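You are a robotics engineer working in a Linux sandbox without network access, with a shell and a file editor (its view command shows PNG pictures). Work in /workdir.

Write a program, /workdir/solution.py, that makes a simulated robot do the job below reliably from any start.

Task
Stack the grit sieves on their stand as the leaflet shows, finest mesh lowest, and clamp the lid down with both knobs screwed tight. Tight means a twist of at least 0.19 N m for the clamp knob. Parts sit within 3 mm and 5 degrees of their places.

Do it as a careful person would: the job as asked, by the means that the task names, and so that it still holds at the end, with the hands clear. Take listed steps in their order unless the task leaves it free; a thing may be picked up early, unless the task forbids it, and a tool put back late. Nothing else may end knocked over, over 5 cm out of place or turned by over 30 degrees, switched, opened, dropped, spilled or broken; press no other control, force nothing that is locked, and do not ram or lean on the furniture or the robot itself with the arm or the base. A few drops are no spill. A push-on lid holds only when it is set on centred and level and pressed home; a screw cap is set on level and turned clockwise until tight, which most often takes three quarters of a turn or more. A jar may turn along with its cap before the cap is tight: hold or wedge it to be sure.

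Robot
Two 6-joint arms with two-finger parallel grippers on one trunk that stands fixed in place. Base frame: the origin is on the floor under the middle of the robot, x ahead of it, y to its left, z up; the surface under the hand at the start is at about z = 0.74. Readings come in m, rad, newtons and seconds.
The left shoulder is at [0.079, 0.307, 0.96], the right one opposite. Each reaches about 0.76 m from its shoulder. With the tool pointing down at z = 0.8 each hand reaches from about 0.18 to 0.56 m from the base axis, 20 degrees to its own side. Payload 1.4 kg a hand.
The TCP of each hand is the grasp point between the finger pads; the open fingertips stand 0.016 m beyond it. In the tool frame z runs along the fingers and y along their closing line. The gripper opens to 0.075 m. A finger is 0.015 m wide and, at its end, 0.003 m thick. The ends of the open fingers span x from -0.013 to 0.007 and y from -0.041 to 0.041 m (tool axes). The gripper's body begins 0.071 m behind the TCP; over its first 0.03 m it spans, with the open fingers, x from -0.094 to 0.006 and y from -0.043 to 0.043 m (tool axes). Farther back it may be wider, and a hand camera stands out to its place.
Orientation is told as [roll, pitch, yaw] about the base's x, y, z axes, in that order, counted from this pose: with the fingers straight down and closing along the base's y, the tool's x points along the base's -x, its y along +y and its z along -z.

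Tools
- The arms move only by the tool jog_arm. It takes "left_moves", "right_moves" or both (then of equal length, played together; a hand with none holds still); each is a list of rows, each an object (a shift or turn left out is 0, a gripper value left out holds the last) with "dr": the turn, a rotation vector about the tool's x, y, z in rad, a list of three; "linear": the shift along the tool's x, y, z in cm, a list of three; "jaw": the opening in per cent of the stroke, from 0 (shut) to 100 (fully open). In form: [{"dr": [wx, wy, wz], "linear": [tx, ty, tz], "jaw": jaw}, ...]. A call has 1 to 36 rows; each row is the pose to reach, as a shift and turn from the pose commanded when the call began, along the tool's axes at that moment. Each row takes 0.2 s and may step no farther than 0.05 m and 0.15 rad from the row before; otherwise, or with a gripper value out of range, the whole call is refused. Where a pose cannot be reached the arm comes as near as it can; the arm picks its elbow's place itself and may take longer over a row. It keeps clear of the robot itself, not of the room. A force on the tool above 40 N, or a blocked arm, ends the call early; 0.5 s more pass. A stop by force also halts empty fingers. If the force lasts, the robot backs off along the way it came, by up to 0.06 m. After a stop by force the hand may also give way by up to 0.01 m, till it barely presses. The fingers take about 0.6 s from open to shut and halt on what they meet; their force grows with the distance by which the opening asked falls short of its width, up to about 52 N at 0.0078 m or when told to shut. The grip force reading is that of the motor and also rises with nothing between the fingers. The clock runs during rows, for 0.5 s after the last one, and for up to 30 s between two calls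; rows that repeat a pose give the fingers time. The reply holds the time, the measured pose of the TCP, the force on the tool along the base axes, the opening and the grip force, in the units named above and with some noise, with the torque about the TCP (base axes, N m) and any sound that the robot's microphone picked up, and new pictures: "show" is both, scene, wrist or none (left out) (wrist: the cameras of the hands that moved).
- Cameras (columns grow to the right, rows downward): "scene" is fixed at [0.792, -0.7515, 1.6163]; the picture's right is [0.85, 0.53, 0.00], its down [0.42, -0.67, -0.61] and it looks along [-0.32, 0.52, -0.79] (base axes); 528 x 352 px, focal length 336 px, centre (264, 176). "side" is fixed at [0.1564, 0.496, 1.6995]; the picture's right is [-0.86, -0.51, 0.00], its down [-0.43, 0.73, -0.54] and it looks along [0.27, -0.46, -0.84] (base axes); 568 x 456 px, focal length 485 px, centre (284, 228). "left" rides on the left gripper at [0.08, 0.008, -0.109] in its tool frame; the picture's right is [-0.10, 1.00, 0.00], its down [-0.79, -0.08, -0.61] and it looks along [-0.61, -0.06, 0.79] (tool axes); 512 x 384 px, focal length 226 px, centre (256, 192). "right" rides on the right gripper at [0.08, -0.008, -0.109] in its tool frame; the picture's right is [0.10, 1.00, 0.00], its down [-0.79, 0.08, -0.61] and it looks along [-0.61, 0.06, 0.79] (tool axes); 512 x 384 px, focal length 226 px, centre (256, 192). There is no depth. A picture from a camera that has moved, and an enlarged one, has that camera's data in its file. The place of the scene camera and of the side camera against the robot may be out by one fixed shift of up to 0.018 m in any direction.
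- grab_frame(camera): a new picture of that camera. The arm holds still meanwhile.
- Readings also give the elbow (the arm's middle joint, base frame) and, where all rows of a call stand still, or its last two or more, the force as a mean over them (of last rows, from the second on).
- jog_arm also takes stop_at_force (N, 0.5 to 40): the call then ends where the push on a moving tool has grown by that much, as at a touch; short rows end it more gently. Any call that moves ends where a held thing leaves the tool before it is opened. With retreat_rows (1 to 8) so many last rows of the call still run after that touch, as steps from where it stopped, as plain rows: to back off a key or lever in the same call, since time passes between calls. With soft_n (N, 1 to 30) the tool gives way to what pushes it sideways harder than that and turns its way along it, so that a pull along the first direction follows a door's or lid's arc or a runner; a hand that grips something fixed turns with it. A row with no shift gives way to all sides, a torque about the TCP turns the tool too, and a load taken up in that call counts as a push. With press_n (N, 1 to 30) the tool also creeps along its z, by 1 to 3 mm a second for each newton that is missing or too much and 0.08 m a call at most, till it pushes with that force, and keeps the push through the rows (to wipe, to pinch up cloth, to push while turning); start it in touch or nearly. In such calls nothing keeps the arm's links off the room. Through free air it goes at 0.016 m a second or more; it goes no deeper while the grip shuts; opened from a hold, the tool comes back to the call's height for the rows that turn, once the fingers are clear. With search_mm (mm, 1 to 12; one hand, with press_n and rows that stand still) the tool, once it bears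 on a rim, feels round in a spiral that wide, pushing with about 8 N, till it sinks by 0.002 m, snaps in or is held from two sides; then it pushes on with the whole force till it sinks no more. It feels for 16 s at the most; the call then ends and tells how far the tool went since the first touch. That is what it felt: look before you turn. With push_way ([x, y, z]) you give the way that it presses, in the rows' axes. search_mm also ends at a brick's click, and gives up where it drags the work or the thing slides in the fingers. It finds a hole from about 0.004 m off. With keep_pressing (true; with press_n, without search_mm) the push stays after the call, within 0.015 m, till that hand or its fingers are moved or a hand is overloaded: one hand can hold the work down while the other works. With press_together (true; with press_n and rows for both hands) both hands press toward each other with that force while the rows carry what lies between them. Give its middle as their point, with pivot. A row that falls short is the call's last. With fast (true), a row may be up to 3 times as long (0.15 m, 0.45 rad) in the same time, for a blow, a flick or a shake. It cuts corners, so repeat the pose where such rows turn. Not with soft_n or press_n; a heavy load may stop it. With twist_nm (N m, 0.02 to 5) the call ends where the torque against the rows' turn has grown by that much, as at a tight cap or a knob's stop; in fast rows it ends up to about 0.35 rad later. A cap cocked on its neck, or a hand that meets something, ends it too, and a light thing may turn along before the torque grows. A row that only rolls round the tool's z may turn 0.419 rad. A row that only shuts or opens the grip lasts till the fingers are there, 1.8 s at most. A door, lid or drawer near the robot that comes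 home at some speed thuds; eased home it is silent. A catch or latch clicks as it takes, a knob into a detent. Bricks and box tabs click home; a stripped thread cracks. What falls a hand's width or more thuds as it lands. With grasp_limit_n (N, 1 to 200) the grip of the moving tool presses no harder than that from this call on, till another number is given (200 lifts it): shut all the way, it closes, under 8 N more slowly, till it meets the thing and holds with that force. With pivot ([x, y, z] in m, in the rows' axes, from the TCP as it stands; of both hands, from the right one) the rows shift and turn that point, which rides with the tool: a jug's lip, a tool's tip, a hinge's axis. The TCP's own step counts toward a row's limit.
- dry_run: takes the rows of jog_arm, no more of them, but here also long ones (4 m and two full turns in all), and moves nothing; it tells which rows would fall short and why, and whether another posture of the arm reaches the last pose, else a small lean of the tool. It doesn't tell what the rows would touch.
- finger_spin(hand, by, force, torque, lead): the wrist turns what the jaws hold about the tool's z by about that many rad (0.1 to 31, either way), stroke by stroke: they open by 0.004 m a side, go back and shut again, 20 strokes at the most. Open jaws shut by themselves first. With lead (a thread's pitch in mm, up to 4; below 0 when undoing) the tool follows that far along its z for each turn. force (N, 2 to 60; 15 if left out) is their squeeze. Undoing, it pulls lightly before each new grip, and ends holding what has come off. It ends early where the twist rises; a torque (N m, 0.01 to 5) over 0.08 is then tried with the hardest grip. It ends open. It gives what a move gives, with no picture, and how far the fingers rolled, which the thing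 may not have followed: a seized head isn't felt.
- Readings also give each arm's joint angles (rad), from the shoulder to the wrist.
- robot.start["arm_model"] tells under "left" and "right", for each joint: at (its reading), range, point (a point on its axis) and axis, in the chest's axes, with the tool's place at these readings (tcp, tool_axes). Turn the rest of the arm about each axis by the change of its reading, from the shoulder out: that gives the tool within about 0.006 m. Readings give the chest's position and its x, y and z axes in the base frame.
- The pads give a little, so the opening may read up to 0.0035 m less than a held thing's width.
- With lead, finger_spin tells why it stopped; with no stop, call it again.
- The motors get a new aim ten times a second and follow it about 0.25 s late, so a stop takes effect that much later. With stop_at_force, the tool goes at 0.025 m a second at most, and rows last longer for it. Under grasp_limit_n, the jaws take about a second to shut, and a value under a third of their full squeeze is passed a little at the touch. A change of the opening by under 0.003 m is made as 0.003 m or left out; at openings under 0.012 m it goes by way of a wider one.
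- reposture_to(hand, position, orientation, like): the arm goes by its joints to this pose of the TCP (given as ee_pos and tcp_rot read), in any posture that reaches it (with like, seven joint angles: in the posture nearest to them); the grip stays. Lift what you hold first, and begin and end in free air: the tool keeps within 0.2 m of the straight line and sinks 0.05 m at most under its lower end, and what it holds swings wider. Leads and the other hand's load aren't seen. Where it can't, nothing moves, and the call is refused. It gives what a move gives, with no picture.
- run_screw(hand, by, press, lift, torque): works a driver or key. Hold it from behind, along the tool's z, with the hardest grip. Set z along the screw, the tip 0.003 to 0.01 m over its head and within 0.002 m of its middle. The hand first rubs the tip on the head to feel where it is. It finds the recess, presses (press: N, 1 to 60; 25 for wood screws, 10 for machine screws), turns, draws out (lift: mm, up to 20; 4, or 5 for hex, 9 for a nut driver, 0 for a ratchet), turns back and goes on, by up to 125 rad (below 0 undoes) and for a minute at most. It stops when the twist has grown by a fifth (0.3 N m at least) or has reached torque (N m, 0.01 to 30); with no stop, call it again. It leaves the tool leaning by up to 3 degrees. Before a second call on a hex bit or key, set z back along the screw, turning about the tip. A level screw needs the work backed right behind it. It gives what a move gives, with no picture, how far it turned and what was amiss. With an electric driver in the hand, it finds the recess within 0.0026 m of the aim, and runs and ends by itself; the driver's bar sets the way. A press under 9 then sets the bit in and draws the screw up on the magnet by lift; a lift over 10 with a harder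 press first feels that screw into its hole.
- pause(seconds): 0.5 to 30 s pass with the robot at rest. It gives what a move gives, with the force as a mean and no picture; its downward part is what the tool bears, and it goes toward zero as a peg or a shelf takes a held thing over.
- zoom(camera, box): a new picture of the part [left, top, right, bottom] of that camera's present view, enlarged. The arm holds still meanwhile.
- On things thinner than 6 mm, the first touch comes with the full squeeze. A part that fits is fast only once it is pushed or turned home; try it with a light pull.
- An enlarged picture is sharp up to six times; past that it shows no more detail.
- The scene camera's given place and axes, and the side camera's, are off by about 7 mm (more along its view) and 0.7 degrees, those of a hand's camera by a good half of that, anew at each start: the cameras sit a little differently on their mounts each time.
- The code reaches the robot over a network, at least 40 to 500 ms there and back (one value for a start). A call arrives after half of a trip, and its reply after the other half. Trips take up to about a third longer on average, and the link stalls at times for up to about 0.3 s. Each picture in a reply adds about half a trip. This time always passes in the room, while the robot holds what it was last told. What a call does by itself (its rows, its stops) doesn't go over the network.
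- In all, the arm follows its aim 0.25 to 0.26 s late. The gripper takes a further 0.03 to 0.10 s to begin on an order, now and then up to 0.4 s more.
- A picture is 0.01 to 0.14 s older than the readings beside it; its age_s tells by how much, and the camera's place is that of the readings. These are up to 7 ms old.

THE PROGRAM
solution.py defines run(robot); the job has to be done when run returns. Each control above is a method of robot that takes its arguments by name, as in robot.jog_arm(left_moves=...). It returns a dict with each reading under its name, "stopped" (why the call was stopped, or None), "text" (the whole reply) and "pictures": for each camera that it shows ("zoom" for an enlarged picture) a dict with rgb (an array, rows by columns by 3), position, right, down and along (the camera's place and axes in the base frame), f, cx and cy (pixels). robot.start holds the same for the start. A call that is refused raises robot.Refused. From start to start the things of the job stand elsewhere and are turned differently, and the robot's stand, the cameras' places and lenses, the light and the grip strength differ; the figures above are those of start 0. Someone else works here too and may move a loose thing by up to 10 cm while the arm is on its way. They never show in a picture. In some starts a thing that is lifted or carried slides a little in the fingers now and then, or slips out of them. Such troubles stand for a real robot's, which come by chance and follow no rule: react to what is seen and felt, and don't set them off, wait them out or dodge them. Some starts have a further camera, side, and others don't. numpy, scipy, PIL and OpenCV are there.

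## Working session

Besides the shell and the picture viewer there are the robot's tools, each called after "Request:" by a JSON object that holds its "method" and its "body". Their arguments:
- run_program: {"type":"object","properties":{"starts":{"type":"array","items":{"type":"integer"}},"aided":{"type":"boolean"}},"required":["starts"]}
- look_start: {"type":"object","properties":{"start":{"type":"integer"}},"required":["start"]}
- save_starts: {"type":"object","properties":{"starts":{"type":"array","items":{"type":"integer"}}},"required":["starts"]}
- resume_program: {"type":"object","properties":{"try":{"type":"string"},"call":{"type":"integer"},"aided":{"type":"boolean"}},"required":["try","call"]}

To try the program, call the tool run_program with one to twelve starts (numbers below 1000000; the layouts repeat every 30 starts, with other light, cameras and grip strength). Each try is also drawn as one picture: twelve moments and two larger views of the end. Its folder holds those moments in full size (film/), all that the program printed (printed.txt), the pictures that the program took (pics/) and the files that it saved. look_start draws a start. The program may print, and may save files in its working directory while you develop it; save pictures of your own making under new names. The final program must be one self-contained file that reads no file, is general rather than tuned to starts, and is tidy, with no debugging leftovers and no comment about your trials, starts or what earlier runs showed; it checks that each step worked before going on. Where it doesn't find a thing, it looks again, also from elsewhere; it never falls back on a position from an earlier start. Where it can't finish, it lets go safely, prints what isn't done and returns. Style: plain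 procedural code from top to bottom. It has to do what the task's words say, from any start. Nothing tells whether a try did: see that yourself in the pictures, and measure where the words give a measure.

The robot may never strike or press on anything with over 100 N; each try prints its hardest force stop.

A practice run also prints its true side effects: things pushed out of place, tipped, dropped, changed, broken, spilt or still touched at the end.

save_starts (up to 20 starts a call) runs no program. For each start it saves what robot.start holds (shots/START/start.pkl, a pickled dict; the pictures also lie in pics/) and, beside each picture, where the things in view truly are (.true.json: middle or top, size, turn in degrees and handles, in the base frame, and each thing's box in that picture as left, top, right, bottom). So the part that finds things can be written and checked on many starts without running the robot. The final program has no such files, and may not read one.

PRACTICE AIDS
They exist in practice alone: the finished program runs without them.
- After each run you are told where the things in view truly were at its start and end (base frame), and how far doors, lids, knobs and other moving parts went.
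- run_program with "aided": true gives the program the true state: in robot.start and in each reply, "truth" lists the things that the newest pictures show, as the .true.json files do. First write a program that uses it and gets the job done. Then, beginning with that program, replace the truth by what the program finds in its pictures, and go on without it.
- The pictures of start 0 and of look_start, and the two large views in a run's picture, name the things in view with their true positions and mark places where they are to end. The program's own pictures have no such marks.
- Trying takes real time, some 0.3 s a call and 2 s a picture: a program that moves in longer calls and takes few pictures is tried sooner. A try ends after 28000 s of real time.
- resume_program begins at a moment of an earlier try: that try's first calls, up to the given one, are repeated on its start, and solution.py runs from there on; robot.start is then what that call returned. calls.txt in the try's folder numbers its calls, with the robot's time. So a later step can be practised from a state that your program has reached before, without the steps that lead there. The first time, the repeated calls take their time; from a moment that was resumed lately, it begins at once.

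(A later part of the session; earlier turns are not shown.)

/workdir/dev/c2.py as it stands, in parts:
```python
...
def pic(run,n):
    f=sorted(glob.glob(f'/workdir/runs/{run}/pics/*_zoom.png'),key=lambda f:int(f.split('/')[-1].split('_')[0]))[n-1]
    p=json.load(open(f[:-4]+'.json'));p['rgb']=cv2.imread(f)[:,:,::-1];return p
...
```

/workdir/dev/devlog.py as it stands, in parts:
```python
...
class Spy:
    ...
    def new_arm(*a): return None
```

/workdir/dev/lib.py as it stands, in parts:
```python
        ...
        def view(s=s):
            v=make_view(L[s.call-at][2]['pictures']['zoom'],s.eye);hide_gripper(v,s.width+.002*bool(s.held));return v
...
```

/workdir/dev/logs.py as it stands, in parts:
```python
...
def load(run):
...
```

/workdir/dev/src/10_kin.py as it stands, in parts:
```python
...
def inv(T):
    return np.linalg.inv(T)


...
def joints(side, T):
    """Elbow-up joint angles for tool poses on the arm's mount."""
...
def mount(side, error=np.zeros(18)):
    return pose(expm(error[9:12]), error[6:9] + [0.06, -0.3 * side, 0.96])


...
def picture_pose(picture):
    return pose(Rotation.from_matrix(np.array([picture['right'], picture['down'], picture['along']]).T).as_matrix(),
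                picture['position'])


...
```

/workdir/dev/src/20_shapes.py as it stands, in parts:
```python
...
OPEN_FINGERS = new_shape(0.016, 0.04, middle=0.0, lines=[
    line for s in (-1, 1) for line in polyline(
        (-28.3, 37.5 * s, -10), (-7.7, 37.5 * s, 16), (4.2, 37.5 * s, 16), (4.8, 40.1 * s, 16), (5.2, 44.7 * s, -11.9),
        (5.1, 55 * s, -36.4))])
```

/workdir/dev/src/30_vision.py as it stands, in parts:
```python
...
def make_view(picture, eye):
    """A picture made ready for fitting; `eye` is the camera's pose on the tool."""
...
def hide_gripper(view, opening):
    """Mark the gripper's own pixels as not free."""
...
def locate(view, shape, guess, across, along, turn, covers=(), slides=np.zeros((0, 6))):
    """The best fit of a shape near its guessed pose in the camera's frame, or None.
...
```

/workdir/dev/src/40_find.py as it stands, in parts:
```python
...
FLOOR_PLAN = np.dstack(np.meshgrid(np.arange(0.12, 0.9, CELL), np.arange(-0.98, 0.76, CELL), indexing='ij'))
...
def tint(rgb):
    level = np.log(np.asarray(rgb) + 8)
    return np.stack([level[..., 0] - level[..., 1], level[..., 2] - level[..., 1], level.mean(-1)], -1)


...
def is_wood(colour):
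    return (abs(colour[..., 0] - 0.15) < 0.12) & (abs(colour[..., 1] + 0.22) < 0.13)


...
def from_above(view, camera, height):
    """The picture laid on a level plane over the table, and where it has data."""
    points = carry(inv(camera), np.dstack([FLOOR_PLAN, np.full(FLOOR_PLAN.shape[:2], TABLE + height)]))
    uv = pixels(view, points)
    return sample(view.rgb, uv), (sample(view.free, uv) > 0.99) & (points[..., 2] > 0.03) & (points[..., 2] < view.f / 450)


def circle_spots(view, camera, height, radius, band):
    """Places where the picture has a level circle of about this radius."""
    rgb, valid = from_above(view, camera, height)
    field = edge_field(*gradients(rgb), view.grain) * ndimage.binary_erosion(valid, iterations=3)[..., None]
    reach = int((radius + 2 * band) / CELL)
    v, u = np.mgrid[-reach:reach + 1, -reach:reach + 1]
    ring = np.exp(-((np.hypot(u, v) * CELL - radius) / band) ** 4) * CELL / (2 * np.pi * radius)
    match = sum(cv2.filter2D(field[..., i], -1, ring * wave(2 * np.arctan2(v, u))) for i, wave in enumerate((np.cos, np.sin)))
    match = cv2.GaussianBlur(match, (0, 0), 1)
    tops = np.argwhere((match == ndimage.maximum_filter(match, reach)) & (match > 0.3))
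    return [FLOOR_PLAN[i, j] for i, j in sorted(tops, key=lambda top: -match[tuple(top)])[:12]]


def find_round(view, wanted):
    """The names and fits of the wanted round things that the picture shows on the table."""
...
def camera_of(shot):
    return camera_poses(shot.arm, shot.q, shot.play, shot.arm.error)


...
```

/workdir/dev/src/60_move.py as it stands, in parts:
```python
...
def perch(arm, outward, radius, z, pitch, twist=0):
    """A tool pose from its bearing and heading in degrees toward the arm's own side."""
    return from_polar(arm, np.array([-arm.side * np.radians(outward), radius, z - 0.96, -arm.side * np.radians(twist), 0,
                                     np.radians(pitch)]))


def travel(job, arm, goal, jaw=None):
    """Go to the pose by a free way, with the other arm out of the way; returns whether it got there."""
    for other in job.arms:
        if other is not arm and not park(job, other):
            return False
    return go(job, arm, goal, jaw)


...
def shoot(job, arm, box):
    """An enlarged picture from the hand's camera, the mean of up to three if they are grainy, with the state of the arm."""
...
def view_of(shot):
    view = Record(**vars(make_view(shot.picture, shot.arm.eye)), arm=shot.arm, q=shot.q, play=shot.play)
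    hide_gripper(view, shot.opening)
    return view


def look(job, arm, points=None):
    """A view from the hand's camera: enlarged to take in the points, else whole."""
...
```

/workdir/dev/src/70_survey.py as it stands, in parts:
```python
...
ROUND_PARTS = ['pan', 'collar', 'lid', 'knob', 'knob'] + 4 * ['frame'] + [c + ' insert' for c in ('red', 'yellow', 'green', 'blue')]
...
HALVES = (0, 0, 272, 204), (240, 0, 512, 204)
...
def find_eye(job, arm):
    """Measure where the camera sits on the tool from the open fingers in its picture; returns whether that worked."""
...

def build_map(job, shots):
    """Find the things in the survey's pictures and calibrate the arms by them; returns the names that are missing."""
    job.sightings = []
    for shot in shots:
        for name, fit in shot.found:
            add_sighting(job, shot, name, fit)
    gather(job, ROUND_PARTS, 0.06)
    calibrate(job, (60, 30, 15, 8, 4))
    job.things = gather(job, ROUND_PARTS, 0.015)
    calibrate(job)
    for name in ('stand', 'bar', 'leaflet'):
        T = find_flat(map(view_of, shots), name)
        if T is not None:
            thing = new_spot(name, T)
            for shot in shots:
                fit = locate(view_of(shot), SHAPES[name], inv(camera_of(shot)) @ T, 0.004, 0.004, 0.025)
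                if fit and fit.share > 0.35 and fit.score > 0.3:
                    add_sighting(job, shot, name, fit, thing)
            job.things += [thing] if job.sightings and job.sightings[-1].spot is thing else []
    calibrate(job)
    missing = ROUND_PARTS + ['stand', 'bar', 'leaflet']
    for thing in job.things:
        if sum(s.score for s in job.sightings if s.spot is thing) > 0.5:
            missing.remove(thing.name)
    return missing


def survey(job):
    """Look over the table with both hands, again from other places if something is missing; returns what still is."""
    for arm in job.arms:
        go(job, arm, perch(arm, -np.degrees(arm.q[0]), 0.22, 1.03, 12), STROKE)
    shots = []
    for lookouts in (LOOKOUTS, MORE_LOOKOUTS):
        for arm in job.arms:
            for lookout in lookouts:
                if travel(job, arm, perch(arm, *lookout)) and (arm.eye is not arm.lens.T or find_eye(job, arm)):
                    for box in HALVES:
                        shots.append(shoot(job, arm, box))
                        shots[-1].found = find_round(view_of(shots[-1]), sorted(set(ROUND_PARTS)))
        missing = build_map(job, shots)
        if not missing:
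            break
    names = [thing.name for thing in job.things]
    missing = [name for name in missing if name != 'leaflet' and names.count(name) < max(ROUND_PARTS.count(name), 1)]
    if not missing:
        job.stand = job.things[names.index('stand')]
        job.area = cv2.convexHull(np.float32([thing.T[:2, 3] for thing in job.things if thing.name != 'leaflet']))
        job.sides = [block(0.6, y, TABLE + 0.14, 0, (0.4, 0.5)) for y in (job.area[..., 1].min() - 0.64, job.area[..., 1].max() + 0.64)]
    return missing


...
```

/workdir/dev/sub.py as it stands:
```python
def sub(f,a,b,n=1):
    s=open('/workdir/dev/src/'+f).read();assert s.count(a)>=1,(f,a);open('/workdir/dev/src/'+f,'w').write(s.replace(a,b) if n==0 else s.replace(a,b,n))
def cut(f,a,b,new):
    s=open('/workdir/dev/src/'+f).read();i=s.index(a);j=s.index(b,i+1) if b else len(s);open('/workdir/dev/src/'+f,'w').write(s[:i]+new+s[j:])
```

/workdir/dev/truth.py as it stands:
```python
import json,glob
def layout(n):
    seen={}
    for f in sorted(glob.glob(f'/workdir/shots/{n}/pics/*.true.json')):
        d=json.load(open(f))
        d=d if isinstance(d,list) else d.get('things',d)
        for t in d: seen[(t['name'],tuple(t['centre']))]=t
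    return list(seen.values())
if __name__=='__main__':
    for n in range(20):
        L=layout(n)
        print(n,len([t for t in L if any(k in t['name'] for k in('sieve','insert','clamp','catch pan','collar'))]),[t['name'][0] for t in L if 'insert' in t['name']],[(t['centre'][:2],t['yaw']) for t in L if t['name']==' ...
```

View /tmp/m.png

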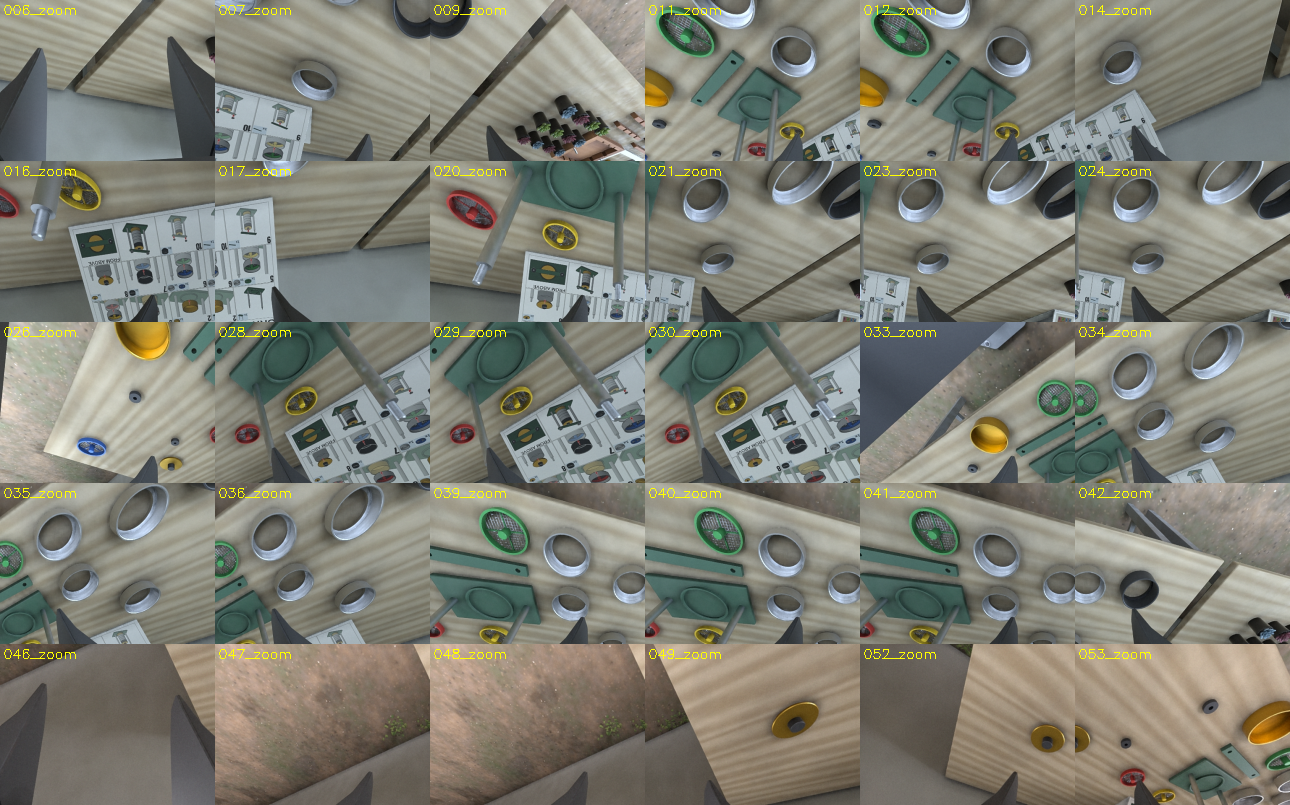

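```bash
cd /workdir/dev && grep -l "build_map" *.py | xargs ls -lt | head; cat ../runs/042_start333461/pics/011_zoom.json; echo; cat ../runs/042_start333461/pics/000_left.json; grep -n "is_wood\|colour_miss\|colour_gap" src/*.py
```

```text
-rw-r--r-- 1 agent agent 86820 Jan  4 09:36 final_v4.py
-rw-r--r-- 1 agent agent 86391 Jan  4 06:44 final_v3.py
-rw-r--r-- 1 agent agent 86372 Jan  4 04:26 final_v2.py
-rw-r--r-- 1 agent agent 83610 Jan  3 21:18 final_v1.py
-rw-r--r-- 1 agent agent   790 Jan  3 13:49 s16.py
-rw-r--r-- 1 agent agent  1665 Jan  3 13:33 s12.py
-rw-r--r-- 1 agent agent  1236 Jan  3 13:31 s10.py
-rw-r--r-- 1 agent agent  1228 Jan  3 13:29 s9.py
-rw-r--r-- 1 agent agent   731 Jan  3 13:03 s8.py
-rw-r--r-- 1 agent agent   921 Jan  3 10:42 s1.py
{"position": [0.3147, 0.4573, 1.1087], "right": [0.576, 0.8164, 0.0415], "down": [0.3918, -0.3201, 0.8626], "along": [0.7174, -0.4806, -0.5043], "f": 424.4, "cx": 481.9, "cy": 361.4, "age_s": 0.032}
{"position": [0.2234, 0.1461, 1.1143], "right": [0.1005, 0.9949, 0.0061], "down": [0.7881, -0.0834, 0.6098], "along": [0.6073, -0.0565, -0.7925], "f": 225.5, "cx": 256.0, "cy": 192.0, "age_s": 0.031}src/40_find.py:24:def colour_gap(colour, name):
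src/40_find.py:30:def is_wood(colour):
src/40_find.py:34:def colour_miss(view, name, T):
src/40_find.py:39:    around = around[is_wood(around)]
src/40_find.py:40:    return colour_gap(np.median(skin, 0) - np.median(around, 0), name) if min(len(skin), len(around)) >= 5 else np.inf
src/40_find.py:45:    return fit.score > (0.5 if name == 'knob' else 0.3) and colour_miss(view, name, fit.T) < 1 + 3 * max(fit.score - 0.4, 0)
src/40_find.py:80:                    guesses.append((colour_miss(view, name, guess), name, guess))
src/40_find.py:86:            found += sorted(matches, key=lambda match: 0.15 * colour_miss(view, match[0], match[1].T) - match[1].score)[:1]
src/40_find.py:96:        wood = valid & is_wood(colour)
src/40_find.py:99:            like = colour[..., 1] - colour[..., 0] > 0.13 if name == 'leaflet' else colour_gap(colour, name) < 1
```

```bash
cd /workdir/dev && cat s12.py s16.py; cat logs.py | head -60; cat build.py
```

```text
"""labelled fits of all round parts in all survey shots"""
from s9 import *
runs=[d.split('/')[-1] for d in sorted(glob.glob('/workdir/runs/02[0123]*')) if os.path.exists(d+'/log.pkl')]
os.makedirs('/workdir/dev/lab',exist_ok=True)
for run in runs[int(sys.argv[1])::2]:
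    if os.path.exists(f'lab/{run}.pkl'): continue
    job,sh=survey_shots(run,28)
    L=pickle.load(open(f'/workdir/runs/{run}/log.pkl','rb'))
    tr={}
    n=0
    for k,kw,r in L:
        for t in r.get('truth') or []:
            if t['name'] in NAME and not any(a==t['name'] and np.hypot(b[0]-t['centre'][0],b[1]-t['centre'][1])<.015 for a,b in tr): tr[(t['name'],tuple(t['centre']))]=t
        n+=k=='zoom' and tuple(kw['box']) in HALVES
        if n>=28: break
    parts=[(n,T) for n,T in truth_parts(tr.values()) if n in ROUND_PARTS]
    if len(parts)!=13: print(run,'parts',len(parts))
    if not parts: continue
    for s in sh: s.found=find_round(view_of(s),sorted(set(ROUND_PARTS)))
    build_map(job,sh)
    out=[]
    for c,s in enumerate(sh):
        v=view_of(s);cam=camera_of(v)
        for name,T in parts:
            G=inv(cam)@T
            if in_sight(v,carry(G,shape_of(name).middle[None]),[]).all() and np.linalg.norm(G[:3,3])<v.f/450:
                f=locate(v,shape_of(name),G,.005,.005,.02)
                if f and f.share>.55 and f.score>.3: out.append((c,name,T[:2,3],f.T,f.score,f.share,[n for n,g in s.found if np.linalg.norm((g.T-f.T)[:3,3])<.03]))
    pickle.dump(([(a.error,a.eye) for a in job.arms],out),open(f'lab/{run}.pkl','wb'))
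    print(run,len(out),sum(o[1] in o[-1] for o in out),[(o[1],o[-1]) for o in out if o[-1] and o[1] not in o[-1]],flush=True)
from s9 import *
for f in (sorted(glob.glob('lab/*.pkl'))[int(sys.argv[1])::2] if sys.argv[1].isdigit() and len(sys.argv[1])==1 else [f'lab/{a}.pkl' for a in sys.argv[1:]]):
    run=f[4:-4];arms,out=pickle.load(open(f,'rb'));job,sh=survey_shots(run,28);t0=time.time()
    for s in sh: s.found=find_round(view_of(s),sorted(set(ROUND_PARTS)))
    missing=build_map(job,sh)
    got=[(name,[n for n,g in sh[c].found if np.linalg.norm((g.T-T)[:3,3])<.03]) for c,name,at,T,*_ in out]
    print(run,len(out),sum(o[1] in o[-1] for o in out),'->',sum(n in g for n,g in got),[(n,g) for n,g in got if g and n not in g],missing,'min',min((sum(s.spot is t for s in job.sightings),t.name[:3]) for t in job.things),'stray',[s.name for s in job.sightings if s.spot is None],int(time.time()-t0),flush=True)
import pickle,glob,cv2,os
def load(run):
    d=f'/workdir/runs/{run}'
    L=pickle.load(open(d+'/log.pkl','rb'))
    files=sorted(glob.glob(d+'/pics/*.png'),key=lambda f:int(os.path.basename(f).split('_')[0]))
    by={}
    for f in files: by.setdefault(os.path.basename(f)[:-4].split('_',1)[1],[]).append(f)
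    for k,kw,r in L:
        for n,p in r.get('pictures',{}).items():
            f=by[n].pop(0);p['file']=f;p['rgb']=cv2.imread(f)[:,:,::-1].copy()
    return L
import glob,sys,base64,zlib
"""python build.py [final | extra.py | STOP=n | RUN:CALL (resume from that checkpoint) ...]"""
text=''.join(open(f).read() for f in sorted(glob.glob('/workdir/dev/src/*.py')))
if sys.argv[1:]==['final']:
    text=''.join(l for l in text.splitlines(True) if not l.rstrip().endswith('#dev')).replace('not job.things and survey','survey').replace('[len(job.stack):STOP]','')
else:
    text+='\nSTOP=None\n'
    for a in sys.argv[1:]:
        if '=' in a: text+=a+'\n'
        elif ':' in a:
            run,call=a.split(':');f,=glob.glob(f'/workdir/runs/{run}*/job{int(call):04d}.pkl')
            text+=f'RESUME_AT={int(call)}\nRESUME={base64.b64encode(zlib.compress(open(f,"rb").read())).decode()!r}\n'
        else: text+='\n\n'+open(a).read()
    text+=open('/workdir/dev/devlog.py').read()
compile(text,'solution.py','exec')
open('/workdir/solution.py','w').write(text)
print(text.count('\n'),'lines')
```

```bash
cd /workdir/dev && cat s9.py; cat base0.py; ls lab | wc -l; ls ../runs | wc -l; ls ../runs | tr '\n' ' ' | cut -c1-3500; ls ../shots | wc -l; df -h /workdir | tail -1
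```

```text
from lib import *
import lib
from truth import layout
lib.trace=lambda *a,**k:None
def survey_shots(run,n=28):
    L=load(run);start=L[0][2]
    job=Record(robot=None, arms=[new_arm(start,'left',-1.0),new_arm(start,'right',1.0)],things=[],stack=[],sightings=[],sides=[])
    out=[]
    for name,kw,r in L:
        if name=='zoom':
            arm=[a for a in job.arms if a.hand==kw['camera']][0];p=r['pictures']['zoom']
            if tuple(kw['box'])==(156,125,356,275):
                fit=locate(make_view(p),OPEN_FINGERS,inv(arm.lens.T),0.003,0.008,0.006)
                if fit and fit.score>.55: arm.eye=inv(fit.T)
            elif tuple(kw['box']) in HALVES:
                out.append(Record(picture=p,arm=arm,q=joints(arm.side, inv(mount(arm.side)) @ picture_pose(p) @ inv(arm.lens.T)),play=0.,opening=.075))
                if len(out)==n: break
    return job,out
if __name__=='__main__':
  for run in sys.argv[1:]:
    job,sh=survey_shots(run)
    for s in sh: s.found=find_round(view_of(s),sorted(set(ROUND_PARTS)))
    missing=build_map(job,sh)
    print(run,missing,[(t.name[:3],sum(s.spot is t for s in job.sightings),round(sum(s.score for s in job.sightings if s.spot is t),1)) for t in job.things],flush=True)
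import pickle, time
LOG=[]
ST={}
def note(kind,kw,r):
    LOG.append((kind,kw,r)); 
    if 'left_ee_pos' in r: ST['r']=r
    return r
def save(name='log.pkl'):
    pickle.dump(LOG,open(name,'wb'))
def call(robot,name,**kw):
    return note(name,kw,getattr(robot,name)(**kw))
def rows_for(C,Ts,jaw=None):
    rows=[]
    for T in Ts:
        D=inv(C)@T
        row={'dr':logm(D[:3,:3]).tolist(),'linear':(100*D[:3,3]).tolist()}
        if jaw is not None: row['jaw']=jaw
        rows.append(row)
    return rows
def line(A,B,step=0.03,turn=0.12):
    w=logm(A[:3,:3].T@B[:3,:3]); d=B[:3,3]-A[:3,3]
    n=max(1,int(np.ceil(max(np.linalg.norm(w)/turn,np.linalg.norm(d)/step))))
    return [pose(A[:3,:3]@expm(w*k/n),A[:3,3]+d*k/n) for k in range(1,n+1)]
def go(robot,h,T,jaw=None,step=0.03,hold=0,**kw):
    Ts=line(ST[h],T,step)+[T]*hold
    while Ts:
        part,Ts=Ts[:36],Ts[36:]
        r=call(robot,'jog_arm',**{h+'_moves':rows_for(ST[h],part,jaw)},**kw)
        ST[h]=part[-1]
        LOG[-1][1]['cmd']=ST[h]
        if r['stopped']: print('STOPPED',r['stopped']); break
    return r
def begin(robot):
    note('start',{},robot.start)
    for h in SIDE: ST[h]=read_pose(robot.start,h)
def show(h,tag=''):
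    r=ST['r'];T=read_pose(r,h)
    print(tag,'t',r['time_s'],'p',np.round(T[:3,3],4),'err mm',np.round(1000*(T[:3,3]-ST[h][:3,3]),1),'deg',np.round(np.degrees(logm(T[:3,:3]@ST[h][:3,:3].T)),2),'F',r[h+'_force'],'M',r[h+'_torque'],'w',r[h+'_grip_width'],r[h+'_grip_force'])
CAMP={'left':np.array([0.0807,0.008,-0.1093]),'right':np.array([0.0806,-0.007,-0.1093])}
def zoom_at(robot,h,p,half,pic):
    d=np.array(p)-pic['position']; z=d@pic['along']
    u=pic['cx']+pic['f']*(d@pic['right'])/z; v=pic['cy']+pic['f']*(d@pic['down'])/z
    H,W=pic['rgb'].shape[:2]
    hh=pic['f']*half/z; hw=hh*W/H
    box=[max(0,u-hw),max(0,v-hh),min(W,u+hw),min(H,v+hh)]
    return call(robot,'zoom',camera=h,box=[int(b) for b in box])
41
211
002_start0 003_start0 004_start0 005_start0 006_start0 006_start3 006_start5 006_start9 007_start1 007_start12 007_start13 007_start15 007_start16 007_start2 007_start4 007_start5 008_start12 008_start15 008_start16 008_start2 008_start4 009_start0 010_start0 011_start0 012_start0 012_start3 013_start0 013_start12 014_start0 015_start0 016_start0 017_start1 017_start10 017_start19 017_start3 017_start4 017_start6 018_start10 019_start10 020_start0 020_start11 020_start12 020_start13 020_start15 020_start16 020_start18 020_start2 020_start5 020_start7 020_start8 020_start9 021_start31 021_start33 021_start34 021_start36 021_start40 021_start42 021_start43 021_start44 021_start45 021_start47 021_start48 021_start49 022_start61 022_start63 022_start66 022_start70 022_start73 022_start79 023_start101 023_start105 023_start106 023_start108 023_start109 023_start90 023_start91 023_start92 023_start95 023_start97 023_start98 023_start99 024_start120 024_start121 024_start131 025_start120 026_start122 026_start123 026_start124 026_start125 026_start126 026_start127 026_start128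 026_start129 026_start135 026_start136 026_start138 026_start139 027_start126 028_start20 028_start21 028_start22 028_start23 028_start24 028_start25 028_start26 028_start27 028_start28 028_start29 029_start24 029_start28 030_start28 031_start28 032_start24 033_start140 033_start141 033_start142 033_start143 033_start144 033_start145 033_start146 033_start147 033_start148 033_start149 033_start150 033_start152 034_start158 034_start159 034_start161 034_start165 034_start166 034_start167 034_start168 034_start169 034_start174 034_start175 034_start178 034_start182 035_start159 036_start210 036_start211 036_start212 036_start213 036_start214 036_start215 036_start216 036_start217 036_start218 036_start219 036_start220 036_start221 037_start221 038_start222 038_start223 038_start224 038_start225 038_start226 038_start227 038_start228 038_start229 038_start230 038_start231 038_start232 038_start233 039_start227 039_start228 039_start242 039_start248 039_start249 039_start251 039_start254 039_start255 039_start256 039_start257 039_start265 039_start268 040_start300 040_start301 040_start302 040_start303 040_start304 040_start305 040_start306 040_start307 040_start308 040_start309 040_start310 040_start311 041_start312 041_start313 041_start314 041_start315 041_start316 041_start317 041_start318 041_start319 041_start320 041_start321 041_start322 041_start323 042_start324 042_start325 042_start326 042_start327 042_start328 042_start329 042_start333461 042_start51737 042_start604397 042_start7082 042_start871229 042_start90248 
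20
/dev/vda        252G   11G   71G  13% /
```

```bash
cd /workdir/dev && cat lib.py | head -30; cat > w1.py <<'EOF'
"""survey shots from the saved pictures of any run (no log needed)"""
from lib import *
import lib, json
lib.trace=lambda *a,**k:None
def pic(f,rgb=True):
    p=json.load(open(f))
    if rgb: p['rgb']=cv2.imread(f[:-5]+'.png')[:,:,::-1].copy()
    return p
_L=pickle.load(open('/workdir/runs/039_start227/log.pkl','rb'))[0][2]
def shots_of(run,n=56):
    d=f'/workdir/runs/{run}/pics/'
    arms=[]
    for h,s in (('left',-1.),('right',1.)):
        a=new_arm(_L,h,s);a.lens.f=pic(d+f'000_{h}.json',False)['f'];arms.append(a)
    job=Record(robot=None,arms=arms,things=[],stack=[],sightings=[],sides=[])
    groups=[]
    for f in sorted([f for f in glob.glob(d+'*_zoom.json')],key=lambda f:int(os.path.basename(f).split('_')[0])):
        p=pic(f,False)
        kind='eye' if abs(p['cx']-256)<.2 and abs(p['cy']-171.5)<.3 else 'half' if abs(p['cy']-361.4)<.2 and min(abs(p['cx']-481.9),abs(p['cx']-30.1))<.2 else None
        if not kind: break
        if groups and groups[-1][1]['cx']==p['cx'] and np.linalg.norm(np.subtract(groups[-1][1]['position'],p['position']))<.003: groups[-1][2].append(f)
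        else: groups.append((kind,p,[f]))
    out=[]
    for kind,p,fs in groups:
        p=pic(fs[-1]);p['rgb']=np.mean([pic(f)['rgb'] for f in fs],0).round().astype(np.uint8)
        arm=arms[p['position'][1]<0]
        if kind=='eye':
            fit=locate(make_view(p,arm.lens.T),OPEN_FINGERS,inv(arm.lens.T),0.003,0.008,0.006)
            arm.eyepic=p
            if fit and fit.score>.55: arm.eye=inv(fit.T)
        else:
            out.append(Record(picture=p,arm=arm,q=joints(arm.side, inv(mount(arm.side)) @ picture_pose(p) @ inv(arm.lens.T)),play=0.,opening=.075,file=fs[0]))
            if len(out)==n: break
    return job,out
if __name__=='__main__':
  for run in sys.argv[1:]:
    job,sh=shots_of(run)
    for s in sh:
        v=view_of(s);s.found=find_round(v,sorted(set(ROUND_PARTS)))
        rgb,valid=from_above(v,camera_of(v),0.)
        valid&=(FLOOR_PLAN[...,0]>.3)&(FLOOR_PLAN[...,0]<.62)&(abs(FLOOR_PLAN[...,1])<.45)
        c=tint(rgb)[valid]
        print(s.file[-13:-10],s.arm.hand,valid.sum(),np.round(np.median(c,0),3) if len(c) else '', round(is_wood(c).mean(),2) if len(c) else '',[(n[:3],np.round((camera_of(v)@f.T)[:2,3],2).tolist()) for n,f in s.found])
    missing=build_map(job,sh)
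    print(run,missing,[(t.name[:3],sum(s.spot is t for s in job.sightings),round(sum(s.score for s in job.sightings if s.spot is t),1)) for t in job.things],flush=True)
EOF
export OMP_NUM_THREADS=1; python w1.py 042_start333461 2>&1 | cut -c1-220
```

```text
import sys,pickle,glob,os,time
sys.path.insert(0,'/workdir/dev')
for _f in sorted(glob.glob('/workdir/dev/src/*.py')):
    exec(compile(open(_f).read(),_f,'exec'))
from logs import load
from truth import layout
np.set_printoptions(precision=4,suppress=True,linewidth=170)
NAME={'sieve stand':'stand','catch pan':'pan','sieve frame':'frame','filling collar':'collar','sieve lid':'lid','clamp bar':'bar','clamp knob':'knob'}
for c in ('red','yellow','green','blue'): NAME[c+' mesh insert']=c+' insert'
def truth_parts(tr):
    return [(NAME[t['name']],upright(*t['centre'][:2],t['foot_top_z'][0],np.radians(t['yaw']))) for t in tr if t['name'] in NAME]
def overlay(view,items,k=1,mask=True):
    im=cv2.resize(view.rgb[:,:,::-1].astype(np.uint8),None,fx=k,fy=k,interpolation=cv2.INTER_CUBIC)
    if mask:
        cs,_=cv2.findContours(cv2.resize((view.free<.5).astype(np.uint8),None,fx=k,fy=k),cv2.RETR_LIST,cv2.CHAIN_APPROX_NONE)
        cv2.drawContours(im,cs,-1,(255,0,255),1)
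    for shape,T,col,*cov in items:
        uv=pixels(view,seen_edges(view,shape,T,cov[0] if cov else ())[0])
        for a in (uv+.5)*k-.5: cv2.circle(im,tuple(np.round(a*16).astype(int)),10,col,-1,cv2.LINE_AA,4)
    return im
def grid_save(ims,nc,path='/tmp/m.png'):
    ims=list(ims)
    while len(ims)%nc: ims.append(ims[0]*0)
    cv2.imwrite(path,np.vstack([np.hstack(ims[i:i+nc]) for i in range(0,len(ims),nc)]))
def sights(run):
    """yields (record, view, covers) of a run's traced sights"""
    L=load(run);at,S=pickle.load(open(f'/workdir/runs/{run}/sights.pkl','rb'))
    for s in S:
        s=Record(**s)
        def view(s=s):
007 left 10153 [ 0.004 -0.09   4.97 ] 0.04 []
009 left 0   []
011 left 57885 [ 0.    -0.082  4.942] 0.02 [('yel', [0.61, 0.04])]
014 left 6862 [ 0.003 -0.089  4.851] 0.05 []
016 left 5744 [ 0.016 -0.107  4.824] 0.12 [('yel', [0.6, 0.06])]
017 left 1236 [ 0.004 -0.098  4.881] 0.15 []
020 left 16248 [ 0.002 -0.091  4.789] 0.06 [('yel', [0.6, 0.08])]
021 left 15664 [ 0.005 -0.091  4.857] 0.05 []
026 left 32066 [ 0.005 -0.084  5.149] 0.03 []
028 left 20964 [ 0.002 -0.089  4.788] 0.05 [('yel', [0.6, 0.09])]
033 left 14429 [-0.005 -0.079  4.869] 0.02 []
034 left 25838 [-0.001 -0.086  4.806] 0.04 []
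039 left 35356 [-0.003 -0.081  4.797] 0.02 []
042 left 3907 [-0.001 -0.074  4.954] 0.01 []
047 right 0   []
049 right 10111 [ 0.108 -0.149  4.967] 0.91 [('lid', [0.6, -0.32])]
052 right 7182 [ 0.109 -0.151  4.994] 0.88 [('lid', [0.6, -0.31])]
053 right 56408 [ 0.097 -0.135  4.913] 0.71 [('fra', [0.45, 0.3]), ('pan', [0.3, -0.0]), ('yel', [0.64, 0.11]), ('red', [0.63, -0.08]), ('gre', [0.32, 0.18]), ('fra', [0.45, 0.29]), ('pan', [0.3, -0.0]), ('kno', [0.36, -
055 right 1208 [ 0.131 -0.178  4.556] 0.48 [('lid', [0.6, -0.32])]
057 right 5893 [ 0.113 -0.15   4.844] 0.76 [('red', [0.62, -0.09]), ('yel', [0.62, 0.09])]
061 right 15550 [ 0.104 -0.146  4.97 ] 0.87 [('lid', [0.59, -0.32]), ('blu', [0.35, -0.39])]
063 right 15930 [ 0.104 -0.148  4.897] 0.81 [('yel', [0.62, 0.09]), ('red', [0.61, -0.08]), ('kno', [0.53, -0.2])]
067 right 20827 [ 0.104 -0.148  4.86 ] 0.77 [('red', [0.61, -0.08]), ('yel', [0.63, 0.09]), ('kno', [0.52, -0.2])]
069 right 31759 [ 0.093 -0.137  4.73 ] 0.61 [('gre', [0.31, 0.18]), ('fra', [0.31, 0.29]), ('fra', [0.36, 0.43]), ('pan', [0.3, 0.0]), ('fra', [0.31, 0.29]), ('fra', [0.44, 0.31]), ('fra', [0.35, 0.43]), ('fra', [0.44, 0
074 right 25046 [ 0.105 -0.142  5.055] 0.89 [('blu', [0.35, -0.39]), ('lid', [0.6, -0.31]), ('kno', [0.36, -0.13])]
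075 right 12981 [ 0.103 -0.143  4.993] 0.79 [('pan', [0.3, 0.0]), ('gre', [0.31, 0.19]), ('kno', [0.36, -0.13])]
079 right 3906 [ 0.1   -0.133  5.057] 0.73 [('blu', [0.36, -0.39])]
081 right 35157 [ 0.103 -0.142  4.995] 0.88 [('blu', [0.36, -0.39]), ('yel', [0.63, 0.09]), ('kno', [0.36, -0.13]), ('kno', [0.54, -0.2])]
086 left 11260 [ 0.002 -0.083  4.907] 0.03 []
088 left 0   []
092 left 2754 [-0.002 -0.079  4.773] 0.06 []
093 left 0   []
095 left 42523 [ 0.001 -0.084  4.871] 0.03 [('yel', [0.61, 0.06])]
098 left 14334 [ 0.003 -0.086  4.897] 0.05 []
102 left 38054 [ 0.004 -0.085  4.966] 0.03 []
103 left 6353 [ 0.007 -0.102  4.779] 0.08 [('yel', [0.6, 0.08])]
106 left 4288 [ 0.004 -0.078  5.135] 0.02 []
107 left 31523 [ 0.002 -0.088  4.825] 0.04 [('yel', [0.61, 0.1])]
113 right 0   []
116 right 8737 [ 0.104 -0.144  5.005] 0.87 [('blu', [0.36, -0.4])]
120 right 0   []
121 right 1351 [ 0.108 -0.149  4.921] 0.87 []
123 right 13739 [ 0.104 -0.143  5.015] 0.86 [('lid', [0.6, -0.31]), ('blu', [0.35, -0.39])]
124 right 41137 [ 0.1   -0.141  4.958] 0.74 [('yel', [0.63, 0.09]), ('red', [0.62, -0.08]), ('kno', [0.36, -0.13]), ('kno', [0.53, -0.2])]
127 right 4159 [ 0.112 -0.145  4.893] 0.84 [('red', [0.62, -0.08])]
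129 right 35709 [ 0.092 -0.134  4.751] 0.64 [('yel', [0.62, 0.09]), ('fra', [0.36, 0.43]), ('fra', [0.44, 0.3]), ('fra', [0.32, 0.28]), ('gre', [0.31, 0.18]), ('col', [0.34, 0.59]), ('fra', [0.44, 0.3]), ('fra', [0.32, 0
133 right 33368 [ 0.101 -0.146  4.853] 0.7 [('pan', [0.3, 0.0]), ('red', [0.61, -0.08]), ('yel', [0.62, 0.09]), ('kno', [0.35, -0.13]), ('kno', [0.52, -0.2])]
137 right 5280 [ 0.093 -0.142  4.753] 0.7 [('gre', [0.31, 0.18])]
139 right 26608 [ 0.103 -0.141  5.006] 0.86 [('red', [0.62, -0.08]), ('kno', [0.53, -0.2]), ('kno', [0.36, -0.13])]
140 right 9637 [ 0.104 -0.136  5.114] 0.8 [('pan', [0.3, 0.0]), ('kno', [0.36, -0.13])]
143 right 5673 [ 0.098 -0.125  5.102] 0.75 [('blu', [0.35, -0.39])]
145 right 19297 [ 0.106 -0.145  5.04 ] 0.92 [('lid', [0.6, -0.31]), ('kno', [0.53, -0.2])]
042_start333461 ['collar', 'frame'] [('blu', 7, np.float64(3.7)), ('col', 1, np.float64(0.3)), ('fra', 6, np.float64(2.1)), ('fra', 4, np.float64(1.5)), ('fra', 3, np.float64(1.2)), ('gre', 5, np.float64(2.4)), ('kno', 8
```

```bash
cd /workdir/dev && cat > w2.py <<'EOF'
from w1 import *
runs={}
for d in sorted(glob.glob('/workdir/runs/0[234]*')):
    r=d.split('/')[-1]
    if r[:3] not in ('025','027','029','030','031','032','035','037'): runs[r.split('start')[1]]=r
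RUNS=sorted(runs.values())
if __name__=='__main__':
  res=[]
  for run in RUNS[int(sys.argv[1])::2]:
    try: job,sh=shots_of(run,28)
    except Exception as e: print(run,e);continue
    for arm in job.arms:
        cs=[];meds=[]
        for s in sh:
            if s.arm is arm:
                p=s.picture
                v=Record(rgb=np.float32(p['rgb']),f=p['f'],centre=np.array([p['cx'],p['cy']])-.5,eye=arm.eye,free=np.ones(p['rgb'].shape[:2],np.float32));hide_gripper(v,.075)
                rgb,valid=from_above(v,camera_of(s),0.)
                call=tint(rgb[valid][::7])
                valid&=(FLOOR_PLAN[...,0]>.3)&(FLOOR_PLAN[...,0]<.62)&(abs(FLOOR_PLAN[...,1])<.45)
                c=tint(rgb[valid][::7]);cs.append((c,call))
                if len(c)>1500: meds.append(np.median(c,0))
        if cs:
            c=np.vstack([a for a,b in cs]);call=np.vstack([b for a,b in cs])
            res.append((run,arm.hand,len(cs),np.median(c,0),np.median(call,0),np.array(meds),np.percentile(abs(c-np.median(c,0)),[50,70],axis=0)))
  pickle.dump(res,open(f'/tmp/wood{sys.argv[1]}.pkl','wb'))
EOF
export OMP_NUM_THREADS=1; time (python w2.py 0 & python w2.py 1; wait); python - <<'EOF'
import pickle,numpy as np
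np.set_printoptions(precision=3,suppress=True,linewidth=170)
R=pickle.load(open('/tmp/wood0.pkl','rb'))+pickle.load(open('/tmp/wood1.pkl','rb'))
M=np.array([r[3] for r in R]);A=np.array([r[4] for r in R])
print(len(R),'mean',M.mean(0),'sd',M.std(0));print(np.percentile(M,[0,1,5,50,95,99,100],axis=0))
print('all-vs-region',np.percentile(A-M,[0,1,50,99,100],axis=0))
print('per shot dev',np.percentile(np.vstack([r[5]-r[3] for r in R if len(r[5])]),[0,1,5,50,95,99,100],axis=0))
print('spread50',np.percentile([r[6][0] for r in R],[0,50,99,100],axis=0))
for r in sorted(R,key=lambda r:-max(abs(r[3][0]-.15)/.12,abs(r[3][1]+.22)/.13))[:10]: print(r[0],r[1],r[2],r[3])
EOF
```

```text
020_start11 [Errno 2] No such file or directory: '/workdir/runs/020_start11/pics/000_left.json'
020_start13 [Errno 2] No such file or directory: '/workdir/runs/020_start13/pics/000_left.json'
020_start16 [Errno 2] No such file or directory: '/workdir/runs/020_start16/pics/000_left.json'
020_start2 [Errno 2] No such file or directory: '/workdir/runs/020_start2/pics/000_left.json'
020_start7 [Errno 2] No such file or directory: '/workdir/runs/020_start7/pics/000_left.json'
020_start9 [Errno 2] No such file or directory: '/workdir/runs/020_start9/pics/000_left.json'
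021_start33 [Errno 2] No such file or directory: '/workdir/runs/021_start33/pics/000_left.json'
021_start36 [Errno 2] No such file or directory: '/workdir/runs/021_start36/pics/000_left.json'
021_start42 [Errno 2] No such file or directory: '/workdir/runs/021_start42/pics/000_left.json'
021_start44 [Errno 2] No such file or directory: '/workdir/runs/021_start44/pics/000_left.json'
021_start47 [Errno 2] No such file or directory: '/workdir/runs/021_start47/pics/000_left.json'
021_start49 [Errno 2] No such file or directory: '/workdir/runs/021_start49/pics/000_left.json'
022_start63 [Errno 2] No such file or directory: '/workdir/runs/022_start63/pics/000_left.json'
022_start70 [Errno 2] No such file or directory: '/workdir/runs/022_start70/pics/000_left.json'
022_start79 [Errno 2] No such file or directory: '/workdir/runs/022_start79/pics/000_left.json'
023_start105 [Errno 2] No such file or directory: '/workdir/runs/023_start105/pics/000_left.json'
023_start108 [Errno 2] No such file or directory: '/workdir/runs/023_start108/pics/000_left.json'
023_start90 [Errno 2] No such file or directory: '/workdir/runs/023_start90/pics/000_left.json'
023_start92 [Errno 2] No such file or directory: '/workdir/runs/023_start92/pics/000_left.json'
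023_start97 [Errno 2] No such file or directory: '/workdir/runs/023_start97/pics/000_left.json'
023_start99 [Errno 2] No such file or directory: '/workdir/runs/023_start99/pics/000_left.json'
024_start121 [Errno 2] No such file or directory: '/workdir/runs/024_start121/pics/000_left.json'
026_start122 [Errno 2] No such file or directory: '/workdir/runs/026_start122/pics/000_left.json'
026_start124 [Errno 2] No such file or directory: '/workdir/runs/026_start124/pics/000_left.json'
026_start126 [Errno 2] No such file or directory: '/workdir/runs/026_start126/pics/000_left.json'
026_start128 [Errno 2] No such file or directory: '/workdir/runs/026_start128/pics/000_left.json'
026_start135 [Errno 2] No such file or directory: '/workdir/runs/026_start135/pics/000_left.json'
026_start138 [Errno 2] No such file or directory: '/workdir/runs/026_start138/pics/000_left.json'
020_start0 [Errno 2] No such file or directory: '/workdir/runs/020_start0/pics/000_left.json'
020_start12 [Errno 2] No such file or directory: '/workdir/runs/020_start12/pics/000_left.json'
020_start15 [Errno 2] No such file or directory: '/workdir/runs/020_start15/pics/000_left.json'
020_start18 [Errno 2] No such file or directory: '/workdir/runs/020_start18/pics/000_left.json'
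020_start5 [Errno 2] No such file or directory: '/workdir/runs/020_start5/pics/000_left.json'
020_start8 [Errno 2] No such file or directory: '/workdir/runs/020_start8/pics/000_left.json'
021_start31 [Errno 2] No such file or directory: '/workdir/runs/021_start31/pics/000_left.json'
021_start34 [Errno 2] No such file or directory: '/workdir/runs/021_start34/pics/000_left.json'
021_start40 [Errno 2] No such file or directory: '/workdir/runs/021_start40/pics/000_left.json'
021_start43 [Errno 2] No such file or directory: '/workdir/runs/021_start43/pics/000_left.json'
021_start45 [Errno 2] No such file or directory: '/workdir/runs/021_start45/pics/000_left.json'
021_start48 [Errno 2] No such file or directory: '/workdir/runs/021_start48/pics/000_left.json'
022_start61 [Errno 2] No such file or directory: '/workdir/runs/022_start61/pics/000_left.json'
022_start66 [Errno 2] No such file or directory: '/workdir/runs/022_start66/pics/000_left.json'
022_start73 [Errno 2] No such file or directory: '/workdir/runs/022_start73/pics/000_left.json'
023_start101 [Errno 2] No such file or directory: '/workdir/runs/023_start101/pics/000_left.json'
023_start106 [Errno 2] No such file or directory: '/workdir/runs/023_start106/pics/000_left.json'
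023_start109 [Errno 2] No such file or directory: '/workdir/runs/023_start109/pics/000_left.json'
023_start91 [Errno 2] No such file or directory: '/workdir/runs/023_start91/pics/000_left.json'
023_start95 [Errno 2] No such file or directory: '/workdir/runs/023_start95/pics/000_left.json'
023_start98 [Errno 2] No such file or directory: '/workdir/runs/023_start98/pics/000_left.json'
024_start120 [Errno 2] No such file or directory: '/workdir/runs/024_start120/pics/000_left.json'
024_start131 [Errno 2] No such file or directory: '/workdir/runs/024_start131/pics/000_left.json'
026_start123 [Errno 2] No such file or directory: '/workdir/runs/026_start123/pics/000_left.json'
026_start125 [Errno 2] No such file or directory: '/workdir/runs/026_start125/pics/000_left.json'
026_start127 [Errno 2] No such file or directory: '/workdir/runs/026_start127/pics/000_left.json'
026_start129 [Errno 2] No such file or directory: '/workdir/runs/026_start129/pics/000_left.json'
026_start136 [Errno 2] No such file or directory: '/workdir/runs/026_start136/pics/000_left.json'
026_start139 [Errno 2] No such file or directory: '/workdir/runs/026_start139/pics/000_left.json'
208 mean [ 0.131 -0.186  4.904] sd [0.035 0.039 0.104]
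[[ 0.001 -0.288  4.639]
 [ 0.043 -0.273  4.668]
 [ 0.071 -0.248  4.754]
 [ 0.132 -0.186  4.892]
 [ 0.187 -0.118  5.087]
 [ 0.202 -0.096  5.149]
 [ 0.204 -0.085  5.208]]
all-vs-region [[-0.008 -0.007 -0.188]
 [-0.008 -0.006 -0.167]
 [-0.001  0.003  0.014]
 [ 0.003  0.014  0.12 ]
 [ 0.003  0.015  0.14 ]]
per shot dev [[-0.091 -0.018 -0.371]
 [-0.015 -0.012 -0.253]
 [-0.007 -0.007 -0.174]
 [ 0.    -0.001 -0.007]
 [ 0.005  0.007  0.126]
 [ 0.008  0.01   0.198]
 [ 0.014  0.017  0.295]]
spread50 [[0.011 0.014 0.085]
 [0.014 0.017 0.148]
 [0.02  0.022 0.215]
 [0.021 0.023 0.226]]
042_start333461 left 14 [ 0.001 -0.085  4.896]
033_start140 right 14 [ 0.005 -0.094  4.891]
040_start303 left 14 [ 0.116 -0.095  4.875]
033_start152 left 14 [ 0.043 -0.111  4.903]
034_start166 left 14 [ 0.075 -0.104  4.868]
033_start148 right 14 [ 0.098 -0.106  4.91 ]
040_start311 right 14 [ 0.071 -0.108  5.044]
038_start231 right 14 [ 0.048 -0.116  4.913]
039_start265 left 14 [ 0.059 -0.112  4.97 ]
040_start311 left 14 [ 0.08  -0.113  4.989]
real	1m1.734s
user	1m45.944s
sys	0m6.185s
```

```bash
cd /workdir/dev && cat > /tmp/e.py <<'EOF'
from sub import *
sub('40_find.py', """def is_wood(colour):
    return (abs(colour[..., 0] - 0.15) < 0.12) & (abs(colour[..., 1] + 0.22) < 0.13)
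""", """def is_wood(view, colour):
    return (abs(colour - view.arm.wood)[..., :2] < 0.1).all(-1)
""")
sub('40_find.py', "around[is_wood(around)]", "around[is_wood(view, around)]")
sub('40_find.py', "valid & is_wood(colour)", "valid & is_wood(view, colour)")
sub('40_find.py', """def circle_spots(""", """def table_tint(views):
    \"\"\"The table's colour in a camera, each of which has its own cast: the table fills most of these views.\"\"\"
    plans = (from_above(view, camera_of(view), 0.0) for view in views)
    return np.median(tint(np.vstack([rgb[valid] for rgb, valid in plans])), 0)


def circle_spots(""")
sub('70_survey.py', """def build_map(job, shots):""", """def look_around(job, arm, lookouts):
    \"\"\"The pictures from the lookouts that the arm can reach, each with the round parts found in it.\"\"\"
    shots = []
    for lookout in lookouts:
        if travel(job, arm, perch(arm, *lookout)) and (arm.eye is not arm.lens.T or find_eye(job, arm)):
            shots += [shoot(job, arm, box) for box in HALVES]
    arm.wood = table_tint(map(view_of, shots) if shots else [look(job, arm)])
    for shot in shots:
        shot.found = find_round(view_of(shot), sorted(set(ROUND_PARTS)))
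    return shots


def build_map(job, shots):""")
sub('70_survey.py', """            for lookout in lookouts:
                if travel(job, arm, perch(arm, *lookout)) and (arm.eye is not arm.lens.T or find_eye(job, arm)):
                    for box in HALVES:
                        shots.append(shoot(job, arm, box))
                        shots[-1].found = find_round(view_of(shots[-1]), sorted(set(ROUND_PARTS)))
""", """            shots += look_around(job, arm, lookouts)
""")
EOF
cp -r src src_bak12; PYTHONPATH=. python /tmp/e.py; sed -i 's/            arm.eyepic=p/            arm.eyepic=p;arm.eyescore=getattr(arm,"eyescore",[])+[round(float(fit.score),2) if fit else 0]/' w1.py
cat > w3.py <<'EOF'
from w2 import *
runs=[r for r in RUNS if r>='028'][::-1][int(sys.argv[1])::2] if len(sys.argv[1])==1 else sys.argv[1:]
for run in runs:
    t0=time.time();job,sh=shots_of(run,56)
    woods=[np.round(table_tint([view_of(s) for s in sh[28:] if s.arm is a]),3) for a in job.arms] if len(sh)>50 else ''
    n=len(sh);sh=sh[:28]
    for a in job.arms: a.wood=table_tint([view_of(s) for s in sh if s.arm is a])
    for s in sh: s.found=find_round(view_of(s),sorted(set(ROUND_PARTS)))
    missing=build_map(job,sh)
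    print(run,n,missing,'eye',[a.eyescore for a in job.arms],'sightings',[sum(s.arm is a and s.spot is not None for s in job.sightings) for a in job.arms],'min',sorted((round(float(sum(s.score for s in job.sightings if s.spot is t)),1),t.name[:4]) for t in job.things)[:2],'stray',[s.name[:4] for s in job.sightings if s.spot is None],int(time.time()-t0),woods and (woods,[a.wood for a in job.arms]),flush=True)
EOF
export OMP_NUM_THREADS=1; python w3.py 042_start333461 & python w3.py 033_start140; wait
```

```text
042_start333461 52 [] eye [[0.82], [0.67]] sightings [55, 48] min [(1.2, 'coll'), (1.8, 'fram')] stray ['red '] 39 ([array([ 0.001, -0.083,  4.891], dtype=float32), array([ 0.1  , -0.136,  4.855], dtype=float32)], [array([-0.0001, -0.0819,  4.9345], dtype=float32), array([ 0.102 , -0.1388,  4.8288], dtype=float32)])
033_start140 56 [] eye [[0.75], [0.84]] sightings [44, 57] min [(1.3, 'gree'), (1.3, 'lid')] stray ['blue'] 42 ([array([ 0.098, -0.139,  4.805], dtype=float32), array([ 0.006, -0.092,  4.969], dtype=float32)], [array([ 0.0987, -0.14  ,  4.8094], dtype=float32), array([ 0.0051, -0.0908,  4.9775], dtype=float32)])
```

```bash
cd /workdir/dev && export OMP_NUM_THREADS=1; (python w3.py 0 > /tmp/w3_0.txt 2>&1 & python w3.py 1 > /tmp/w3_1.txt 2>&1; wait); cat /tmp/w3_?.txt | wc -l
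```

```text
Still running in the background as job /tmp/bash_jobs.1000/b7b1e23d6c54 (pid 9826).
```

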